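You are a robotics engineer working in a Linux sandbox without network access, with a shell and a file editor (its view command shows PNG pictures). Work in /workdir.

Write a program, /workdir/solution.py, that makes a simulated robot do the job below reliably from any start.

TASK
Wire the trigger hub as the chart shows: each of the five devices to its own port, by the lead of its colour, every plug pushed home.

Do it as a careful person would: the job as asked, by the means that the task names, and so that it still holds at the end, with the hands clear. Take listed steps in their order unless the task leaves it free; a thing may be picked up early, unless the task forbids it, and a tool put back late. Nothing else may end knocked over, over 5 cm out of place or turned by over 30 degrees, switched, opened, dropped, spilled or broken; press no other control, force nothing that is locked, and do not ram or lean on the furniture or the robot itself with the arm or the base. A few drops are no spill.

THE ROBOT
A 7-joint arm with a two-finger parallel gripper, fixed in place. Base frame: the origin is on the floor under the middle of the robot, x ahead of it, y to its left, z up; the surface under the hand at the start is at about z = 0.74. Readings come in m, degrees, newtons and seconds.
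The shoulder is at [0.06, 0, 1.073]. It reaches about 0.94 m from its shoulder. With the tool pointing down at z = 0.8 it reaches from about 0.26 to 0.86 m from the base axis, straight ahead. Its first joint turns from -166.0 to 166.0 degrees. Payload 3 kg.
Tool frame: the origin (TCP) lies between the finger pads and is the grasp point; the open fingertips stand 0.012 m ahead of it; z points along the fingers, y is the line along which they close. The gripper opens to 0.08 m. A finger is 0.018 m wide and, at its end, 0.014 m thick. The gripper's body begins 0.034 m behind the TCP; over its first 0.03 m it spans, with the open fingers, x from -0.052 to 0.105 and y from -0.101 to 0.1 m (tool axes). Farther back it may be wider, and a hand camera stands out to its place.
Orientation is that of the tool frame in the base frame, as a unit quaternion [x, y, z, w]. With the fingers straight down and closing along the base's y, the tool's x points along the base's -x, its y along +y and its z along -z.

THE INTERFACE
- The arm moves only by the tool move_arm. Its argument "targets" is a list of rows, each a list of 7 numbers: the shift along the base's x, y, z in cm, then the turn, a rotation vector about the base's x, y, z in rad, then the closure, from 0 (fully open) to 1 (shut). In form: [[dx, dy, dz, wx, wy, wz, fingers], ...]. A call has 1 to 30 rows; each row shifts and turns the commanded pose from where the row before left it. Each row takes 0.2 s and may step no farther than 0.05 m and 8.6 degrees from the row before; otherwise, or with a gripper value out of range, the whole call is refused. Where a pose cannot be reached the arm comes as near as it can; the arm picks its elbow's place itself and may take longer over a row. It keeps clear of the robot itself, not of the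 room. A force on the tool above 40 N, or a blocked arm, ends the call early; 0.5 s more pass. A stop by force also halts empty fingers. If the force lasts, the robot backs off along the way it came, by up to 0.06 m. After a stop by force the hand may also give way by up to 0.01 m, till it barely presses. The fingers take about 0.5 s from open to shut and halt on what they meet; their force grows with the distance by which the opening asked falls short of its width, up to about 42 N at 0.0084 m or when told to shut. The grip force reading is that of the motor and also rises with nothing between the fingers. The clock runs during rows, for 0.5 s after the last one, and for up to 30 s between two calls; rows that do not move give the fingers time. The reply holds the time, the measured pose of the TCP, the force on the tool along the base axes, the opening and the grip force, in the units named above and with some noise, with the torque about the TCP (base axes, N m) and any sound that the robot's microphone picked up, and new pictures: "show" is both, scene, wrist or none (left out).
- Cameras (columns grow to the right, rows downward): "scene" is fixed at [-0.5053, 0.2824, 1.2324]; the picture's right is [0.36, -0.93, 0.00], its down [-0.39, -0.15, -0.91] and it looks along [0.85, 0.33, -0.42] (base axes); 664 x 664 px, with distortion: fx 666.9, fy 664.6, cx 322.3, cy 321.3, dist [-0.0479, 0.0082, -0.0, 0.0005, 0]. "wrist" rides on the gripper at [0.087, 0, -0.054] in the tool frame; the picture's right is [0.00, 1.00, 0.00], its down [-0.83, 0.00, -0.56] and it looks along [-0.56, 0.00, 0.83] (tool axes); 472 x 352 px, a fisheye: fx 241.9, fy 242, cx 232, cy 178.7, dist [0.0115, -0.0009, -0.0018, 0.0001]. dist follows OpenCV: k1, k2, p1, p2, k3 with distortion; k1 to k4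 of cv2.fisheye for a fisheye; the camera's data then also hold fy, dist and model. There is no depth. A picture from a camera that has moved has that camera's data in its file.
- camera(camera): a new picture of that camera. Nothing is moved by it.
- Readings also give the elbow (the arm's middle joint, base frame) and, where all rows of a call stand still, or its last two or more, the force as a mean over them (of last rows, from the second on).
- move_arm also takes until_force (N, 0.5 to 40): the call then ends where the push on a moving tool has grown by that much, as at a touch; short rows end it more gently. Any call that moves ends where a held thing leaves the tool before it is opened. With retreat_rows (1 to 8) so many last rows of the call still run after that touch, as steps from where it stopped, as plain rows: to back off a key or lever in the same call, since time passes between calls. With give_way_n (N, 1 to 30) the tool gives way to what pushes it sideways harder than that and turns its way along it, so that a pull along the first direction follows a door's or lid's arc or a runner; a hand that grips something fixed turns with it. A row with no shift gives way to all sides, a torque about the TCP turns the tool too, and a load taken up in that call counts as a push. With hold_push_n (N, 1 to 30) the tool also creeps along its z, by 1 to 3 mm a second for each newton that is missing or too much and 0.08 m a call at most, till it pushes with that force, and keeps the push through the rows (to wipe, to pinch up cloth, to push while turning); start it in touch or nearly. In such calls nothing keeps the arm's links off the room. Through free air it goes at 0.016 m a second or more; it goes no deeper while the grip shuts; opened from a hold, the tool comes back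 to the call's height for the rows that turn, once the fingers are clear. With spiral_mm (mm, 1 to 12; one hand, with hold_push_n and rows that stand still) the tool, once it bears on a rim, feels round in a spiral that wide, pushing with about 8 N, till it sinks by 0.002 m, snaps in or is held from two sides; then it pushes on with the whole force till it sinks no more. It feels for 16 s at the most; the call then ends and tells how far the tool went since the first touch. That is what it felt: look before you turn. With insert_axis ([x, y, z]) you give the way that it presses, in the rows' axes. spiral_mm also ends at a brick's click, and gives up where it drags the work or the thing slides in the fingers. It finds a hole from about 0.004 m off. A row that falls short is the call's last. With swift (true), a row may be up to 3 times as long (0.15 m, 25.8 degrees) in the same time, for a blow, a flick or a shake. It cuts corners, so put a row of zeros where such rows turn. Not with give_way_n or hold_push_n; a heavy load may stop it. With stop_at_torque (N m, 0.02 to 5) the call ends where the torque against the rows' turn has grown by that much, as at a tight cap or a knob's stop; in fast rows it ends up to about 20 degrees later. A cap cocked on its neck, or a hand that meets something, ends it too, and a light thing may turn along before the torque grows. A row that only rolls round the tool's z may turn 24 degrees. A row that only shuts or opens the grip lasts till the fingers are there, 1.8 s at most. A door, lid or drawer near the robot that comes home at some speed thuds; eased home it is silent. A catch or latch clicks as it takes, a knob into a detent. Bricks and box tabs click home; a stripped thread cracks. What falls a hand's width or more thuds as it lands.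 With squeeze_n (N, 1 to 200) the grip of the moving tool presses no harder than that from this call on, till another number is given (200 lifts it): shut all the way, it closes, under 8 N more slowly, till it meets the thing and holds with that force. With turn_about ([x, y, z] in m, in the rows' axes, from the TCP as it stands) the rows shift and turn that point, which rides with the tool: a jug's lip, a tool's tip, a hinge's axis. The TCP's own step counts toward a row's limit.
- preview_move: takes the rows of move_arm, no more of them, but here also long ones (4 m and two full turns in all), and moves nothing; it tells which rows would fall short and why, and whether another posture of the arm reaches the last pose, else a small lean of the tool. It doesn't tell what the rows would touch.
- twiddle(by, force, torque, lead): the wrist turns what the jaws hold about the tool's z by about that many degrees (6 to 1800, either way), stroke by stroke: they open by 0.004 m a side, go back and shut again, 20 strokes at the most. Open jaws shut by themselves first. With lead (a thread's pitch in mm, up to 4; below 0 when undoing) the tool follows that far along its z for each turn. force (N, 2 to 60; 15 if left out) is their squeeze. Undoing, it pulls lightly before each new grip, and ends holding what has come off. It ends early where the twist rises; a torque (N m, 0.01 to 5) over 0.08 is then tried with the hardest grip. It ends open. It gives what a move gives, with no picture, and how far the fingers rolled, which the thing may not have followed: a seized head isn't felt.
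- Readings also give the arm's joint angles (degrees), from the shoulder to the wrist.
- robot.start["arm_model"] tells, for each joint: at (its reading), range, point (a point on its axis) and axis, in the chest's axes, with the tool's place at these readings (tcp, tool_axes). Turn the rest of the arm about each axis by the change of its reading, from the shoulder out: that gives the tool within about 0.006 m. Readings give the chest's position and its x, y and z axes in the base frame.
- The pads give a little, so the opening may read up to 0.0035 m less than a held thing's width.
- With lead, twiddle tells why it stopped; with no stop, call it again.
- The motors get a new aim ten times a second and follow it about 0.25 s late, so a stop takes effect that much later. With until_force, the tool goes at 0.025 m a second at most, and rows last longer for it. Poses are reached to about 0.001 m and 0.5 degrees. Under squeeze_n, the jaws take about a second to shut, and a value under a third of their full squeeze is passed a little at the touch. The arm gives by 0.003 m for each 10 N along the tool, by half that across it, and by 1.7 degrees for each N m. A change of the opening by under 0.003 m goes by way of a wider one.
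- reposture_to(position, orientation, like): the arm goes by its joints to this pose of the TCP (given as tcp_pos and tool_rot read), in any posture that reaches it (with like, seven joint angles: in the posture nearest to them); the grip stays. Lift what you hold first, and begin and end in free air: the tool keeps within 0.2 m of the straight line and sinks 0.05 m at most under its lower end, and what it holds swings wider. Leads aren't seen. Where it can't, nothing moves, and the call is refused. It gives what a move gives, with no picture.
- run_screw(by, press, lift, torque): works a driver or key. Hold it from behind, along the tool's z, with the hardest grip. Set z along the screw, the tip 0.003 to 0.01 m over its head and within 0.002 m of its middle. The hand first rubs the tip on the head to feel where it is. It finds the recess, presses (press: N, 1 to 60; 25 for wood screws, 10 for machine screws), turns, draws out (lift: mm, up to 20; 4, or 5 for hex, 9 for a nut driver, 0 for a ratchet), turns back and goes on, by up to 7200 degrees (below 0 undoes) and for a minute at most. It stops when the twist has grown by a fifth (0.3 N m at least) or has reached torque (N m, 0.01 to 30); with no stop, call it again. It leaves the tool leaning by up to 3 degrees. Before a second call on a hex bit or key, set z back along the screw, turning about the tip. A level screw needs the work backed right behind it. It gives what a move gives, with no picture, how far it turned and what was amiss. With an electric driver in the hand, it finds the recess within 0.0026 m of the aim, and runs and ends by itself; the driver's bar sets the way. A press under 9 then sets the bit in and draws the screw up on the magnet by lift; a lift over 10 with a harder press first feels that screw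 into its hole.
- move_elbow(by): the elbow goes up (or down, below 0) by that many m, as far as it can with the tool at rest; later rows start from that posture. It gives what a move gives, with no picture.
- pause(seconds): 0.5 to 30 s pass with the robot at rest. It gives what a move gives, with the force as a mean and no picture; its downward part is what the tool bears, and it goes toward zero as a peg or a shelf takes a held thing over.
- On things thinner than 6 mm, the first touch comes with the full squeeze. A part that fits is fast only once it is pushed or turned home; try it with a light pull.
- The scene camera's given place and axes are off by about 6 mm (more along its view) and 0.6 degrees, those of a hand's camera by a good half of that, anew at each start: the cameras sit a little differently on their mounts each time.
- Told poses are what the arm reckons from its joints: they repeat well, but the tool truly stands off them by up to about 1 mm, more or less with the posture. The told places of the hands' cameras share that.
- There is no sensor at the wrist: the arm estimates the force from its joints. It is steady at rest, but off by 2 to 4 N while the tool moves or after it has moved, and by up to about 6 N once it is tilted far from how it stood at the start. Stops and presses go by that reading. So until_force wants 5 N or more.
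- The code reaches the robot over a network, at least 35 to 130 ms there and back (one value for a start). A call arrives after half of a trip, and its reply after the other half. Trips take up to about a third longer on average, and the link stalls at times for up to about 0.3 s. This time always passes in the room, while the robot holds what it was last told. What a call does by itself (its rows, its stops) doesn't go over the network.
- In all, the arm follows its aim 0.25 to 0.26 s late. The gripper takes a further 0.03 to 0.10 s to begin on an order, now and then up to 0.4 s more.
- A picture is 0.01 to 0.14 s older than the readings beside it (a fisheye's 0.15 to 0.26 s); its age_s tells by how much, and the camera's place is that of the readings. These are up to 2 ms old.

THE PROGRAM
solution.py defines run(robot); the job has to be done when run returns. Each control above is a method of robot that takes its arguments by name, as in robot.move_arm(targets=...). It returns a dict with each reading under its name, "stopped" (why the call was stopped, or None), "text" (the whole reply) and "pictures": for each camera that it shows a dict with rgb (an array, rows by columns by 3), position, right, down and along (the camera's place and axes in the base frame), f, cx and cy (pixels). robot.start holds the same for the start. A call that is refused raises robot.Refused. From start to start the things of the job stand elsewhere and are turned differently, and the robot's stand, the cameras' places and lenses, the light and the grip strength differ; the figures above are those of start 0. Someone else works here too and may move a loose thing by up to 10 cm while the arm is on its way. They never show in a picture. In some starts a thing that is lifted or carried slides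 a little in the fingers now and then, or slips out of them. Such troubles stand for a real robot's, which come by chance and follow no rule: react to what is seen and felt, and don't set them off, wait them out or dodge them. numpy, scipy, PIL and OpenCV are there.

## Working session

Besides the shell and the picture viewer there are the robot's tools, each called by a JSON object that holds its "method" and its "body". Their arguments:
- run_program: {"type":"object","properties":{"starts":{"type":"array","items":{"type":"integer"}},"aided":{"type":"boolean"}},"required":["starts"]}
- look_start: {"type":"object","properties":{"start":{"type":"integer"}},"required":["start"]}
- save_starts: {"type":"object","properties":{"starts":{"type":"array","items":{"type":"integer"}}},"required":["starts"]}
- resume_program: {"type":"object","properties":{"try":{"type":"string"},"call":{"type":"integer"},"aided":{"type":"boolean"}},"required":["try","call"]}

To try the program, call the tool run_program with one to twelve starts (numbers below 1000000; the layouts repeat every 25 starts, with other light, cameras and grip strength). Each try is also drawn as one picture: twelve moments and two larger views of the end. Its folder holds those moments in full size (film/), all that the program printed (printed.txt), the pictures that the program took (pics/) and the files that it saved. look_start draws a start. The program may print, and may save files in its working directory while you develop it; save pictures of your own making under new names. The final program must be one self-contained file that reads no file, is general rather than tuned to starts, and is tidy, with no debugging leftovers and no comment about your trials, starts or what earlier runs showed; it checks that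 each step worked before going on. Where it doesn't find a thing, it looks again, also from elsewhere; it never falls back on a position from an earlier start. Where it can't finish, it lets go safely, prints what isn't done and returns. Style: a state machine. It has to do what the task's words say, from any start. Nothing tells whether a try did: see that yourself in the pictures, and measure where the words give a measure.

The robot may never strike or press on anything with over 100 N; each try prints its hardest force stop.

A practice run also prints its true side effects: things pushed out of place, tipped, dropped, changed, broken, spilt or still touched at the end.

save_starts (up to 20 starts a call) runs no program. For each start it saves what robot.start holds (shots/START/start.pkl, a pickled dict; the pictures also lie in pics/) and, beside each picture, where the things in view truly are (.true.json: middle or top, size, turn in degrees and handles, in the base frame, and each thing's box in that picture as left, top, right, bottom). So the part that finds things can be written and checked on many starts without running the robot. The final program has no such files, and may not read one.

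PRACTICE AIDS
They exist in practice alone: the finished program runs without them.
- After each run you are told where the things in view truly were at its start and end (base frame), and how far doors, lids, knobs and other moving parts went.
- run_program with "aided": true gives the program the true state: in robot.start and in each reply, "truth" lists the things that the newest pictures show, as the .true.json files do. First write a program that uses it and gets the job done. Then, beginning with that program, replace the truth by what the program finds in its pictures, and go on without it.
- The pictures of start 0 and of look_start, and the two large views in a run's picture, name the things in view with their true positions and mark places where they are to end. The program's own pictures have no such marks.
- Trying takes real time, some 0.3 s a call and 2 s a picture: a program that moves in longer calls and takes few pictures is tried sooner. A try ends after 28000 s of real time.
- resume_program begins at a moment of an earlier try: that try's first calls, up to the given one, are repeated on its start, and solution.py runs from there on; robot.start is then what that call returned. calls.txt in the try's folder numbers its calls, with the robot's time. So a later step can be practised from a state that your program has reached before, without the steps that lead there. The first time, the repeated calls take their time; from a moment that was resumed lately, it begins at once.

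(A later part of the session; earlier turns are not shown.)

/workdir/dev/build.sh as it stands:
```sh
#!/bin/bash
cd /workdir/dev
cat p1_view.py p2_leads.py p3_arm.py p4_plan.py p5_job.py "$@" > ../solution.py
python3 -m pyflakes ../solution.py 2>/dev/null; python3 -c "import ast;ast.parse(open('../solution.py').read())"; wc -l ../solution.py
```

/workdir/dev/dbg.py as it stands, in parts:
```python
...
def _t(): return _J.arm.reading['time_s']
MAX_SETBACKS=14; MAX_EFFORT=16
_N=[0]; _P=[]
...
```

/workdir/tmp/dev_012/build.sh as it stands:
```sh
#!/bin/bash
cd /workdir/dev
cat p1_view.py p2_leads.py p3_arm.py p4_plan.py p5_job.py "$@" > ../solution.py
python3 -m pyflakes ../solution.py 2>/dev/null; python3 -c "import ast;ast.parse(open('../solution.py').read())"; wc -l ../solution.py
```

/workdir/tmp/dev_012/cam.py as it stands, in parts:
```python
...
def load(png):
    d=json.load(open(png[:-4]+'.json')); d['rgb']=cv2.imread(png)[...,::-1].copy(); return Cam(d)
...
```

View /workdir/runs/036_start7194/film.png

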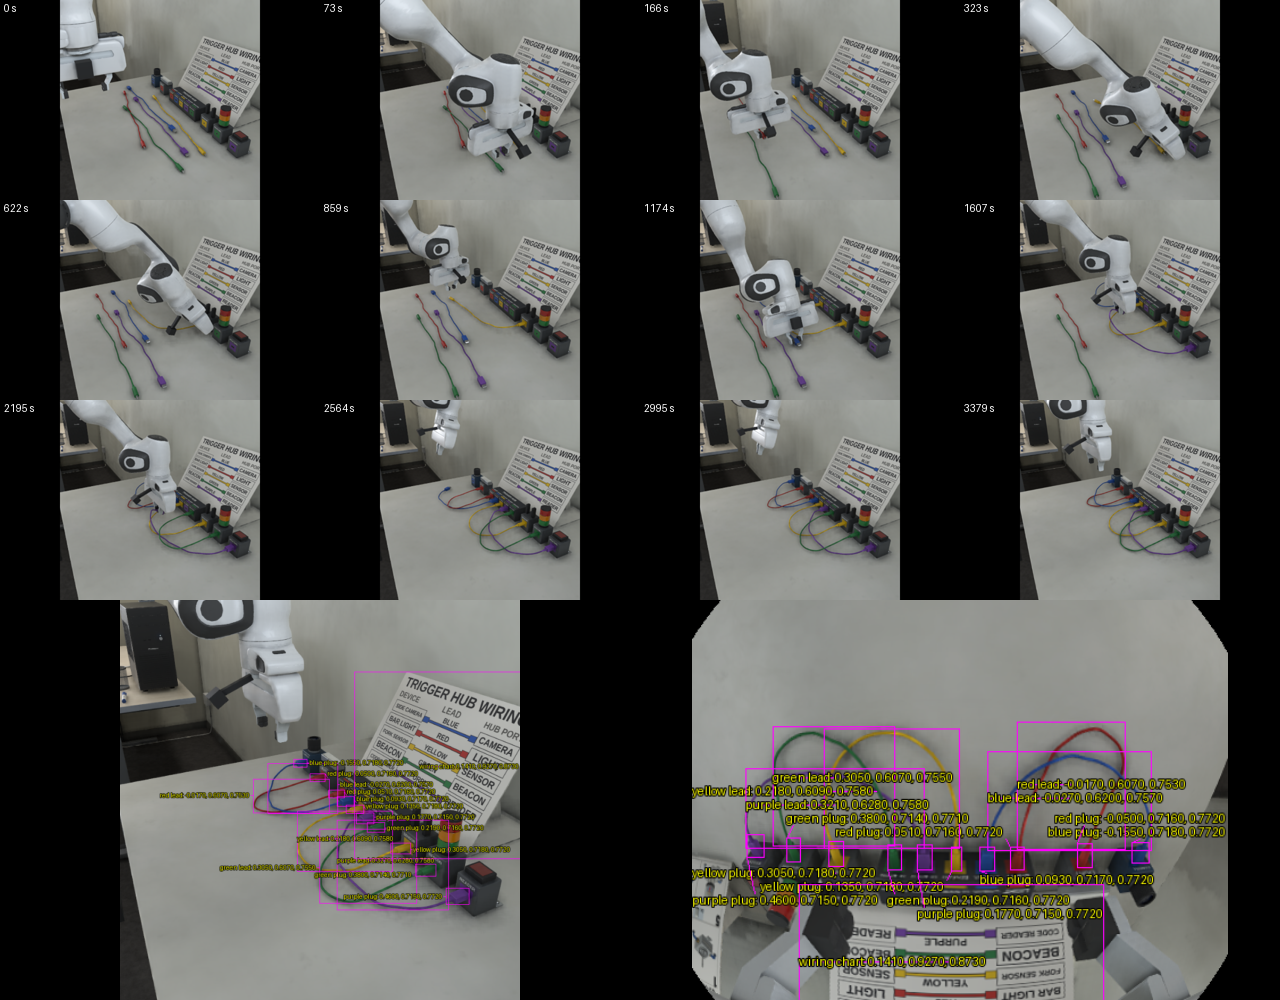

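```bash
cd /workdir/runs/036_start7194 && python3 - <<'EOF'
import json,glob
fs=sorted(glob.glob('pics/*wrist*.json'),key=lambda f:int(f.split('/')[1].split('_')[0]))
out=[]
for i,f in enumerate(fs):
    d=json.load(open(f)); p=d['position']; a=d['along']; r=d['right']
    # sighting pictures: facing the row, lean 0
    if abs(r[0]+1)<0.01 and 0.84<p[2]<0.87 and 0.49<p[1]<0.54 and abs(a[2]+0.83)<0.03: out.append('%d(%.3f)'%(i,p[0]))
print(len(fs),' '.join(out))
EOF
```

```text
394 57(0.305) 62(0.304) 69(0.304) 73(0.305) 79(0.305) 84(0.306) 90(0.306) 94(0.305) 100(0.307) 116(0.136) 121(0.306) 130(0.305) 135(0.304) 141(0.305) 151(0.093) 157(0.305) 166(0.305) 172(-0.155) 176(-0.156) 182(0.461) 188(0.177) 192(0.178) 196(0.177) 205(0.177) 209(0.177) 215(0.050) 221(-0.050) 227(0.380) 228(0.380) 234(0.220) 250(0.177) 254(0.177) 258(0.178) 262(0.177) 266(0.177) 270(0.177) 274(0.178) 278(0.177) 282(0.177) 286(0.177) 290(-0.155) 296(-0.154) 300(-0.155) 306(-0.155) 322(0.177) 326(0.178) 330(0.178) 334(0.178) 338(0.176) 342(0.093) 348(0.093) 364(-0.156) 370(-0.156) 374(-0.155) 380(-0.154)
```

```bash
cd /workdir/dev && sed -e 's/MAX_SETBACKS=14; MAX_EFFORT=16/MAX_SETBACKS=10; MAX_EFFORT=10/' dbg.py > dbg_short.py && ./build.sh dbg_short.py
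```

```text
1449 ../solution.py
```

{"method": "run_program", "body": {"starts": [7194], "aided": true}}

```text
start 7194: the program ran to its end; ended at 1300 s after 718 calls; force stops 0; side effects: none; picture: runs/037_start7194/film.png
truly, at the start (base frame, m): blue lead middle [0.032, 0.613, 0.743]; blue plug middle [-0.183, 0.6, 0.746], turned 93.0 degrees; blue plug middle [0.247, 0.624, 0.746], turned -87.0 degrees; red lead middle [0.076, 0.522, 0.743]; red plug middle [-0.135, 0.56, 0.746], turned 80.0 degrees; red plug middle [0.286, 0.486, 0.746], turned -99.0 degrees; yellow lead middle [0.194, 0.662, 0.743]; yellow plug middle [0.41, 0.648, 0.746], turned -94.0 degrees; yellow plug middle [-0.021, 0.675, 0.746], turned 86.0 degrees; green lead middle [0.226, 0.531, 0.743]; green plug middle [0.439, 0.543, 0.746], turned -86.0 degrees; green plug middle [0.014, 0.513, 0.747], turned 97.0 degrees; purple lead middle [0.169, 0.591, 0.743]; purple plug middle [0.383, 0.594, 0.746], turned -89.0 degrees; purple plug middle [-0.044, 0.587, 0.746], turned 91.0 degrees
truly, at the end (base frame, m): blue lead middle [-0.027, 0.621, 0.754]; blue plug middle [-0.155, 0.717, 0.772], turned 0.0 degrees; blue plug middle [0.093, 0.717, 0.772], turned 0.0 degrees; red lead middle [-0.002, 0.604, 0.756]; red plug middle [-0.05, 0.716, 0.772], turned 0.0 degrees; red plug middle [0.051, 0.716, 0.772], turned 0.0 degrees; yellow lead middle [0.209, 0.614, 0.751]; yellow plug middle [0.305, 0.718, 0.772], turned 0.0 degrees; yellow plug middle [0.135, 0.718, 0.772], turned 0.0 degrees; green lead middle [0.305, 0.607, 0.755]; green plug middle [0.38, 0.715, 0.772], turned 0.0 degrees; green plug middle [0.219, 0.716, 0.772], turned 0.0 degrees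; purple lead middle [0.318, 0.628, 0.754]; purple plug middle [0.459, 0.715, 0.772], turned -2.0 degrees; purple plug middle [0.177, 0.715, 0.772], turned 0.0 degrees; wiring chart middle [0.141, 0.927, 0.873], turned 1.0 degrees
All five devices are wired to the hub.
time 1299.6 effort {'green': 4, 'red': 4, 'purple': 7, 'blue': 6, 'yellow': 6} setbacks 0
```

```bash
cd /workdir/runs && grep -E "mount|seat m|inspect|regrip|insert |HELD" 037_start7194/log.txt | sed -e 's/np.float64//g' -e 's/the \(\w*\) port of the /\1 /g' -e 's/ yaw .*//' | cut -c1-330 | head -90
```

```text
[32|54|p16] mount [-0.8 -3.1 14.7] [-0.1  -0.04  0.27] [0.1344374  0.73090576 0.74      ] 90.07792942781515 [('g', '(-0.084,0.000)', (0.7715), 7), ('p', '(-0.042,0.000)', (0.7715), 7), ('y', '(0.000,0.000)', (0.7715), 8), ('b', '(0.042,-0.000)', (0.7715), 7), ('r', '(0.084,-0.000)', (0.7715), 7), ('r', '(0.185,-0.000)', (0.7715)
[216|395|p57]    fit ['HELD'] yellow m=0.98 d [-1.   0.8 -0.5] -0.2 -0.5 err [-1.3  0.3  1. ]
[222|405|p57] insert yellow device snap True gap 0.7 -> release
[231|425|p60]    seat m=1.00 [-1.8  0.   0. ]
[233|428|p61]    seat m=0.15 [18.7  0.2  0. ]
[233|428|p61] inspect [('yellow hub', False, 0.0), ('yellow device', True, 0.0)]
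[245|448|p64]    fit ['HELD'] yellow m=0.95 d [-0.8  0.7  0.3] 0.1 -0.4 err [-1.5  1.   0.3]
[251|458|p64] insert yellow hub snap True gap 1.0 -> release
[260|474|p67]    seat m=1.00 [-1.4  0.4  0. ]
[260|474|p67] inspect [('yellow hub', True, 0.0)]
[285|518|p73]    fit ['HELD'] blue m=0.85 d [ 0.4  0.8 -0.8] -0.0 -0.7 err [0.6 0.8 0.4]
[291|529|p73] insert blue hub snap True gap -1.0 -> release
[300|546|p76]    seat m=1.00 [-1.6  0.1  0. ]
[302|549|p77]    seat m=1.00 [-1.1 -0.   0. ]
[304|551|p78]    seat m=0.96 [-1.1  0.1 -0. ]
[304|551|p78] inspect [('yellow hub', True, 0.0), ('blue hub', True, 0.0), ('yellow device', True, 0.0)]
[317|572|p81]    fit ['HELD'] blue m=0.91 d [0.5 0.9 0.3] -0.0 -0.5 err [-0.7  0.5  0.5]
[321|581|p81] insert blue device snap True gap 0.8 -> release
[330|598|p84]    seat m=1.00 [-1.9 -0.3 -0. ]
[332|603|p85]    seat m=1.00 [-1.4  0.1  0. ]
[334|607|p86]    seat m=0.96 [-1.7 -0.3 -0. ]
[334|607|p86] inspect [('yellow hub', True, 0.0), ('yellow device', True, 0.0), ('blue device', True, 0.0)]
[345|628|p89]    fit ['HELD'] purple m=0.88 d [-0.2  0.7 -1.1] 0.0 0.6 err [-0.6 -0.1 -0.4]
[351|638|p89] insert purple device snap True gap 1.2 -> release
[360|655|p92]    seat m=0.93 [-1.3 -0.6  0. ]
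[360|655|p92] inspect [('purple device', True, 0.0)]
[373|679|p95]    fit ['HELD'] purple m=0.87 d [0.6 0.7 0.4] -0.1 -0.5 err [-0.4  0.5 -0.3]
[379|688|p95] insert purple hub snap True gap 0.5 -> release
[388|706|p98]    seat m=1.00 [-1.8  0.   0. ]
[390|709|p99]    seat m=0.93 [-2.1 -1.3 -0. ]
[392|713|p100]    seat m=1.00 [-1.4  1.2  0. ]
[392|713|p100] inspect [('purple hub', True, (0.0021)), ('yellow hub', True, 0.0), ('yellow device', True, 0.0)]
[392|713|p100] choose -> regrip False q [63.5, 43.5, 16.1, 84.3, 15.2, 60.7, -112.8]
[403|733|p100] insert purple hub snap False gap 103.0 -> aim
[405|735|p101]    fit ['HELD'] purple m=0.63 d [ 2.3  0.1 -2. ] -0.1 0.1 err [-0.3  0.5 -2.2]
[407|742|p101] insert purple hub snap True gap -3.0 -> release
[416|761|p104]    seat m=1.00 [-1.8  0.5  0. ]
[418|764|p105]    seat m=0.96 [-2.2 -0.6 -0. ]
[420|766|p106]    seat m=1.00 [-1.2  0.2  0. ]
[420|766|p106] inspect [('purple hub', True, (0.0022)), ('yellow hub', True, 0.0), ('yellow device', True, 0.0)]
[420|766|p106] choose -> regrip False q [74.3, 42.6, 2.1, 83.6, 25.8, 62.9, -117.7]
[430|786|p106] insert purple hub snap False gap 102.5 -> aim
[432|788|p107]    fit ['HELD'] purple m=0.70 d [ 2.7  0.  -1.6] -0.1 0.1 err [-0.2  0.7 -2.2]
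[438|798|p107] insert purple hub snap True gap -0.1 -> release
[447|818|p110]    seat m=1.00 [-2.  -0.9 -0. ]
[447|818|p110] inspect [('purple hub', True, 0.0)]
[458|840|p113]    fit ['HELD'] red m=1.00 d [-0.6  0.6 -1.1] -0.1 -0.7 err [ 0.5  1.  -0.8]
[464|851|p113] insert red hub snap True gap -0.6 -> release
[473|867|p116]    seat m=1.00 [-1.7 -0.2 -0. ]
[475|870|p117]    seat m=1.00 [-1.5  0.2  0. ]
[477|873|p118]    seat m=1.00 [-0.9  0.8  0. ]
[477|873|p118] inspect [('yellow hub', True, 0.0), ('red hub', True, 0.0), ('yellow device', True, 0.0)]
[491|894|p121]    fit ['HELD'] red m=0.95 d [-0.6  0.8 -0.2] 0.1 -0.6 err [-1.5  0.5 -0.9]
[497|904|p121] insert red device snap True gap 1.0 -> release
[506|922|p124]    seat m=1.00 [-2.  -0.4 -0. ]
[508|925|p125]    seat m=1.00 [-1.2  0.5  0. ]
[510|928|p126]    seat m=1.00 [-0.9  0.7  0. ]
[510|928|p126] inspect [('yellow hub', True, 0.0), ('red device', True, 0.0), ('yellow device', True, 0.0)]
[524|952|p129]    fit ['HELD'] green m=1.00 d [-0.3  0.4 -1.2] 0.0 -0.7 err [ 0.9  0.3 -0.4]
[530|962|p129] insert green device snap True gap -0.5 -> release
[539|979|p132]    seat m=1.00 [-0.6 -2.3  0. ]
[541|987|p133]    seat m=1.00 [-1.8 -0.7 -0. ]
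[543|990|p134]    seat m=1.00 [-1.1 -0.7 -0. ]
[543|990|p134] inspect [('yellow hub', True, 0.0), ('yellow device', True, 0.0), ('green device', True, 0.0)]
[554|1008|p137]    fit ['HELD'] green m=0.95 d [ 0.   0.6 -0.7] 0.2 -0.9 err [-0.1 -0.3 -0.7]
[556|1015|p137] insert green hub snap True gap 0.3 -> release
[565|1034|p140]    seat m=1.00 [-1.9  0.3  0. ]
[567|1036|p141]    seat m=1.00 [-1.   0.3  0. ]
[569|1039|p142]    seat m=1.00 [-1.5  0.1  0. ]
[569|1039|p142] inspect [('green hub', True, 0.0), ('yellow hub', True, 0.0), ('yellow device', True, 0.0)]
[571|1046|p143]    seat m=1.00 [-1.2 -0.1 -0. ]
[573|1049|p144]    seat m=1.00 [-0.8 -0.6  0. ]
[575|1056|p145]    seat m=1.00 [-1.9 -0.   0. ]
[577|1058|p146]    seat m=1.00 [-1.1  0.2  0. ]
[579|1062|p147]    seat m=1.00 [-2.  -0.8 -0. ]
[581|1065|p148]    seat m=1.00 [-1.2  0.8  0. ]
[583|1067|p149]    seat m=0.96 [-1.4  0.  -0. ]
[585|1070|p150]    seat m=1.00 [-1.1  0.4  0. ]
[587|1072|p151]    seat m=1.00 [-0.7  0.4  0. ]
[589|1075|p152]    seat m=1.00 [-2.2 -0.2 -0. ]
[589|1075|p152] inspect [('green hub', True, 0.0), ('purple hub', True, (0.002)), ('yellow hub', True, 0.0), ('blue hub', True, 0.0), ('red hub', True, 0.0), ('red device', True, 0.0), ('yellow device', True, 0.0), ('green device', True, 0.0), ('blue device', True, (0.0022)), ('purple device', True, 0.0)]
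[595|1089|p155]    seat m=1.00 [-1.6  0.   0. ]
[597|1094|p156]    seat m=1.00 [-1.1  1.1  0. ]
[597|1094|p156] inspect [('yellow hub', True, 0.0), ('yellow device', True, 0.0)]
[597|1094|p156] choose -> regrip False q [67.3, 43.0, 11.3, 84.1, 19.0, 61.3, -114.3]
[606|1113|p156] insert purple hub snap False gap 103.4 -> aim
[608|1115|p157]    fit ['HELD'] purple m=0.78 d [ 2.6  0.8 -1.6] -0.2 0.1 err [-0.2  0.6 -2.2]
[610|1122|p157] insert purple hub snap True gap -3.6 -> release
[619|1140|p160]    seat m=1.00 [-1.7  0.3  0. ]
[621|1143|p161]    seat m=0.96 [-1.9  0.4  0. ]
```

```bash
cd /workdir/dev && wc -l p*.py && cat p2_leads.py
```

```text
  300 p1_view.py
  204 p2_leads.py
  211 p3_arm.py
  117 p4_plan.py
  526 p5_job.py
    9 pics.py
 1367 total


# ----------------------------------------------------------------------- leads
BODY = 0.028                        # length of a plug's coloured body
PLUG_HEIGHT = 0.013
TIP = {"red": 0.009, "yellow": 0.013, "green": 0.009, "blue": 0.012, "purple": 0.008}
CORD = 0.004                        # a cord's thickness
LEAD_SPAN = 0.42                    # between the two plugs of a lead that lies straight
CORD_STEP = 0.008
CELL = 0.001
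MAP_S, MAP_D = (-0.50, 0.48), (0.006, 0.46)


def plug_width(colour):
    return 0.017 if colour in FLAT else 0.013


class Row:
    """The line of the ports: s runs to the left along it, d from it toward the robot."""

    def __init__(self, hub, yaw):
        self.origin, self.yaw = np.array([hub[0], hub[1], TABLE_Z]), yaw
        self.axes = np.array([leftward(yaw), -heading(yaw), UP])

    def at(self, s, d, height=0.0):
        return self.origin + np.stack(np.broadcast_arrays(s, d, height), -1) @ self.axes

    def s(self, points):
        return (points - self.origin) @ self.axes[0]

    def d(self, points):
        return (points - self.origin) @ self.axes[1]


class Plug:
    """A plug's pose: the middle of its body, the way its tip points, and how far the tip is raised."""

    def __init__(self, colour, place, yaw, pitch=0.0):
        self.colour, self.place, self.yaw, self.pitch = colour, place, yaw, pitch
        self.match = 0.0

    @property
    def axes(self):
        return Rotation.from_euler("ZY", [self.yaw, -self.pitch]).as_matrix()

    @property
    def tip(self):
        return self.place + self.axes[:, 0] * (BODY / 2 + TIP[self.colour])

    def moved(self, change):
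        """The plug shifted along its own axes, turned and pitched."""
        return Plug(self.colour, self.place + self.axes @ change[:3], self.yaw + change[3], self.pitch + change[4])

    def world(self, points):
        return self.place + points @ self.axes.T

    def outline(self, view):
        """Points of the body, in its own axes, that form its outline in the view, apart from the cord's root."""
        angle = np.linspace(0, 2 * np.pi, 24, endpoint=False)
        circle = np.column_stack([np.cos(angle), np.sin(angle)])
        section = np.sign(circle) * np.abs(circle) ** (0.15 if self.colour in FLAT else 1.0)
        section *= [plug_width(self.colour) / 2, PLUG_HEIGHT / 2]
        body = np.array([(x, *point) for x in (-BODY / 2, BODY / 2) for point in section])
        pixels = view.project(self.world(body))
        hull = cv2.convexHull(pixels.astype(np.float32), returnPoints=False).ravel()
        hull = np.append(hull, hull[0])
        run = np.append(0, np.cumsum(np.linalg.norm(np.diff(pixels[hull], axis=0), axis=1)))
        points = np.column_stack([np.interp(np.linspace(0, run[-1], 60, endpoint=False), run, v) for v in body[hull].T])
        root = np.array([(x, *point) for x in (-BODY / 2, -BODY / 2 - 0.015) for point in 0.0045 * circle])
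        root = cv2.convexHull(view.project(self.world(root)).astype(np.float32))
        pixels = view.project(self.world(points))
        free = np.array([cv2.pointPolygonTest(root, (float(x), float(y)), False) < 0 for x, y in pixels])
        return points[free & view.inside(pixels)]

    def fitted(self, views, slack, up_to=BODY):
        """The pose that fits the body's outline, from its back `up_to` so far; `slack` says how free each change is."""
        edges = [view.edge_distance(self.colour) for view in views]

        def gaps(x, outlines):
            plug = self.moved(x[:5] * slack)
            return np.concatenate([ndimage.map_coordinates(edge, view.project(plug.world(points)).T[::-1], order=1)
                                   for view, edge, points in zip(views, edges, outlines)]) - 0.3 * x[5]

        def misfit(x, outlines, softness):
            gap = gaps(x, outlines)
            return np.append(np.sign(gap) * softness * np.sqrt(np.log1p((gap / softness) ** 2)), x)

        x, probes = np.zeros(6), 0.01 * np.eye(6)
        for softness in (3.0, 1.2, 0.7):
            outlines = [self.moved(x[:5] * slack).outline(view) for view in views]
            outlines = [points[points[:, 0] <= up_to - BODY / 2 + 1e-6] for points in outlines]
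            if min(map(len, outlines)) < 15:
                return Plug(self.colour, self.place, self.yaw, self.pitch)
            x = least_squares(misfit, x, lambda v, *args: np.transpose(
                [misfit(v + probe, *args) - misfit(v - probe, *args) for probe in probes]) / 0.02,
                args=(outlines, softness), max_nfev=12).x
        plug = self.moved(x[:5] * slack)
        plug.match = np.mean(np.abs(gaps(x, outlines)) < 1.3)
        return plug


LYING = np.array([0.005, 0.005, 1e-5, 0.2, 1e-4])      # the slack of a plug that lies flat on the table,
RESTING = np.array([0.005, 0.005, 0.002, 0.2, 0.03])   # of one that may rest on something,
HELD = np.array([0.001, 0.001, 0.001, 0.01, 0.01])     # of one in the fingers,
SLID = np.array([0.002, 0.001, 0.005, 0.01, 0.15])     # of one that has slid in them
SEATED = np.array([0.005, 0.001, 1e-4, 0.01, 0.01])    # and of one in its port


def seating(view, port, yaw):
    """Whether the port holds a plug, and how far that stands out if it is not home."""
    home = Plug(port.colour, port.place - BODY / 2 * heading(yaw), yaw)
    starts = [home.moved([-gap, 0, 0, 0, 0]) for gap in np.linspace(0, TIP[port.colour], 3)]
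    plug = max((start.fitted([view], SEATED, up_to=0.016) for start in starts), key=lambda plug: plug.match)
    gap, aside, _ = home.axes.T @ (home.place - plug.place)
    body = plug.world(box_corners(np.linspace(-BODY / 2 + 0.002, 0.002, 8), [-0.004, 0, 0.004], [0]))
    coloured, own = (view.sample(layer, body).mean() for layer in (view.label >= 0, view.mask(port.colour)))
    filled = coloured > 0.85 and own >= 0.5
    if filled and plug.match >= 0.6 and abs(aside) < 0.003 and -0.006 < gap < TIP[port.colour] + 0.002:
        return True, gap if gap > 0.002 else 0.0
    return False, 0.0


class Layout:
    """The table in front of the row as seen from above, each spot taken from the view that shows it best."""

    def __init__(self, row, views):
        self.row, self.views = row, views
        self.points = row.at(*np.meshgrid(np.arange(*MAP_S, CELL), np.arange(*MAP_D, CELL)), CORD)
        self.label = np.full(self.points.shape[:2], -1, np.int8)
        finest = np.full(self.label.shape, np.inf)
        for view in views:
            label = view.sample(np.where(view.hand, -2, view.label), self.points, -2)
            grain = view.grain(self.points)
            better = (label > -2) & (grain < finest)
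            self.label[better], finest[better] = label[better], grain[better]
        self.thick = {colour: cv2.morphologyEx(self.mask(colour), cv2.MORPH_OPEN, disc(4)) for colour in COLOURS}

    def mask(self, colour):
        return (self.label == COLOURS.index(colour)).astype(np.uint8)

    def others(self, colour):
        return ((self.label >= 0) & (self.label != COLOURS.index(colour))).astype(np.uint8)

    def sample(self, layer, points):
        cells = np.array([self.row.d(points) - MAP_D[0], self.row.s(points) - MAP_S[0]]) / CELL
        return ndimage.map_coordinates(layer, cells.reshape(2, -1), float, order=1).reshape(cells.shape[1:])

    def plugs(self, colour, wired):
        """The loose plugs of this colour, from the right to the left; those in the wired ports are left out."""
        own, found = self.mask(colour).astype(np.float32), []
        fill, smooth = cv2.GaussianBlur(own, (0, 0), 6), cv2.blur(own, (5, 5))
        yaws = np.linspace(-np.pi, np.pi, 72, endpoint=False)
        ways = np.array([heading(yaw) for yaw in yaws])[:, None]
        while fill.max() > 0.55 and len(found) < 2:
            cell = np.unravel_index(fill.argmax(), fill.shape)
            cv2.circle(fill, (int(cell[1]), int(cell[0])), 22, 0, -1)
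            place = self.points[cell] + (PLUG_HEIGHT / 2 - CORD) * UP
            behind = self.sample(smooth, place - ways * np.arange(0.012, 0.04, 0.002)[:, None]).mean(1)
            view = min(self.views, key=lambda v: v.grain(place) + v.sample(v.hand, place, 1))
            plug = Plug(colour, place, yaws[behind.argmax()]).fitted([view], LYING)
            if (plug.match > 0.5 and np.linalg.norm(plug.place - place) < BODY / 2
                    and not any(self.may_sit_in(plug, port) for port in wired)):
                found.append(plug)
        return sorted(found, key=lambda plug: self.row.s(plug.place))

    def may_sit_in(self, plug, port):
        """Whether what looks like a plug on the table may be one that sits higher up, in this port."""
        seat = port.place - BODY / 2 * heading(self.row.yaw)
        return any(np.linalg.norm(view.on_plane(view.project(plug.place), seat, UP) - seat) < BODY
                   for view in self.views)

    def cord(self, plug, length=0.2):
        """Points along the cord that leaves a plug."""
        worth = cv2.GaussianBlur(self.mask(plug.colour) + np.float32(0.3) * self.others(plug.colour), (0, 0), 1.5)
        paths = (plug.place - BODY / 2 * heading(plug.yaw))[None, None]
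        yaws, scores = np.array([plug.yaw + np.pi]), np.zeros(1)
        turns = np.linspace(-0.3, 0.3, 7)
        for _ in range(int(length / CORD_STEP)):
            yaws = (yaws[:, None] + turns).ravel()
            paths = np.repeat(paths, len(turns), 0)
            ends = paths[:, -1] + CORD_STEP * np.column_stack([np.cos(yaws), np.sin(yaws), 0 * yaws])
            scores = (scores[:, None] - 2 * turns ** 2).ravel() + self.sample(worth, ends)
            best = np.argsort(-scores)[:80]
            paths, yaws, scores = np.concatenate([paths, ends[:, None]], 1)[best], yaws[best], scores[best]
        return paths[0]

    def pieces(self, colour):
        """The stretches of a lead that show, each under its own number; specks are left out."""
        numbers, _ = ndimage.label(self.mask(colour), np.ones((3, 3)))
        return numbers * (np.bincount(numbers.ravel())[numbers] > 20)

    def around(self, colour, radius):
        return cv2.dilate((self.pieces(colour) > 0).astype(np.uint8), disc(radius)) > 0

    def meetings(self, colour, other):
        """The places where two leads cross or touch, one for each 0.1 m along the row."""
        points = self.points[self.around(colour, 4) & self.around(other, 4)]
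        stretch = self.row.s(points) // 0.1
        return [points[stretch == number].mean(0) for number in np.unique(stretch)]

    def is_cut(self, colour, other, place):
        """Whether the other lead passes over this one near a place, so that it shows in two stretches."""
        near = self.around(other, 4) & (np.linalg.norm(self.points - place, axis=-1) < 0.1)
        return np.count_nonzero(np.unique(self.pieces(colour)[near])) > 1
```

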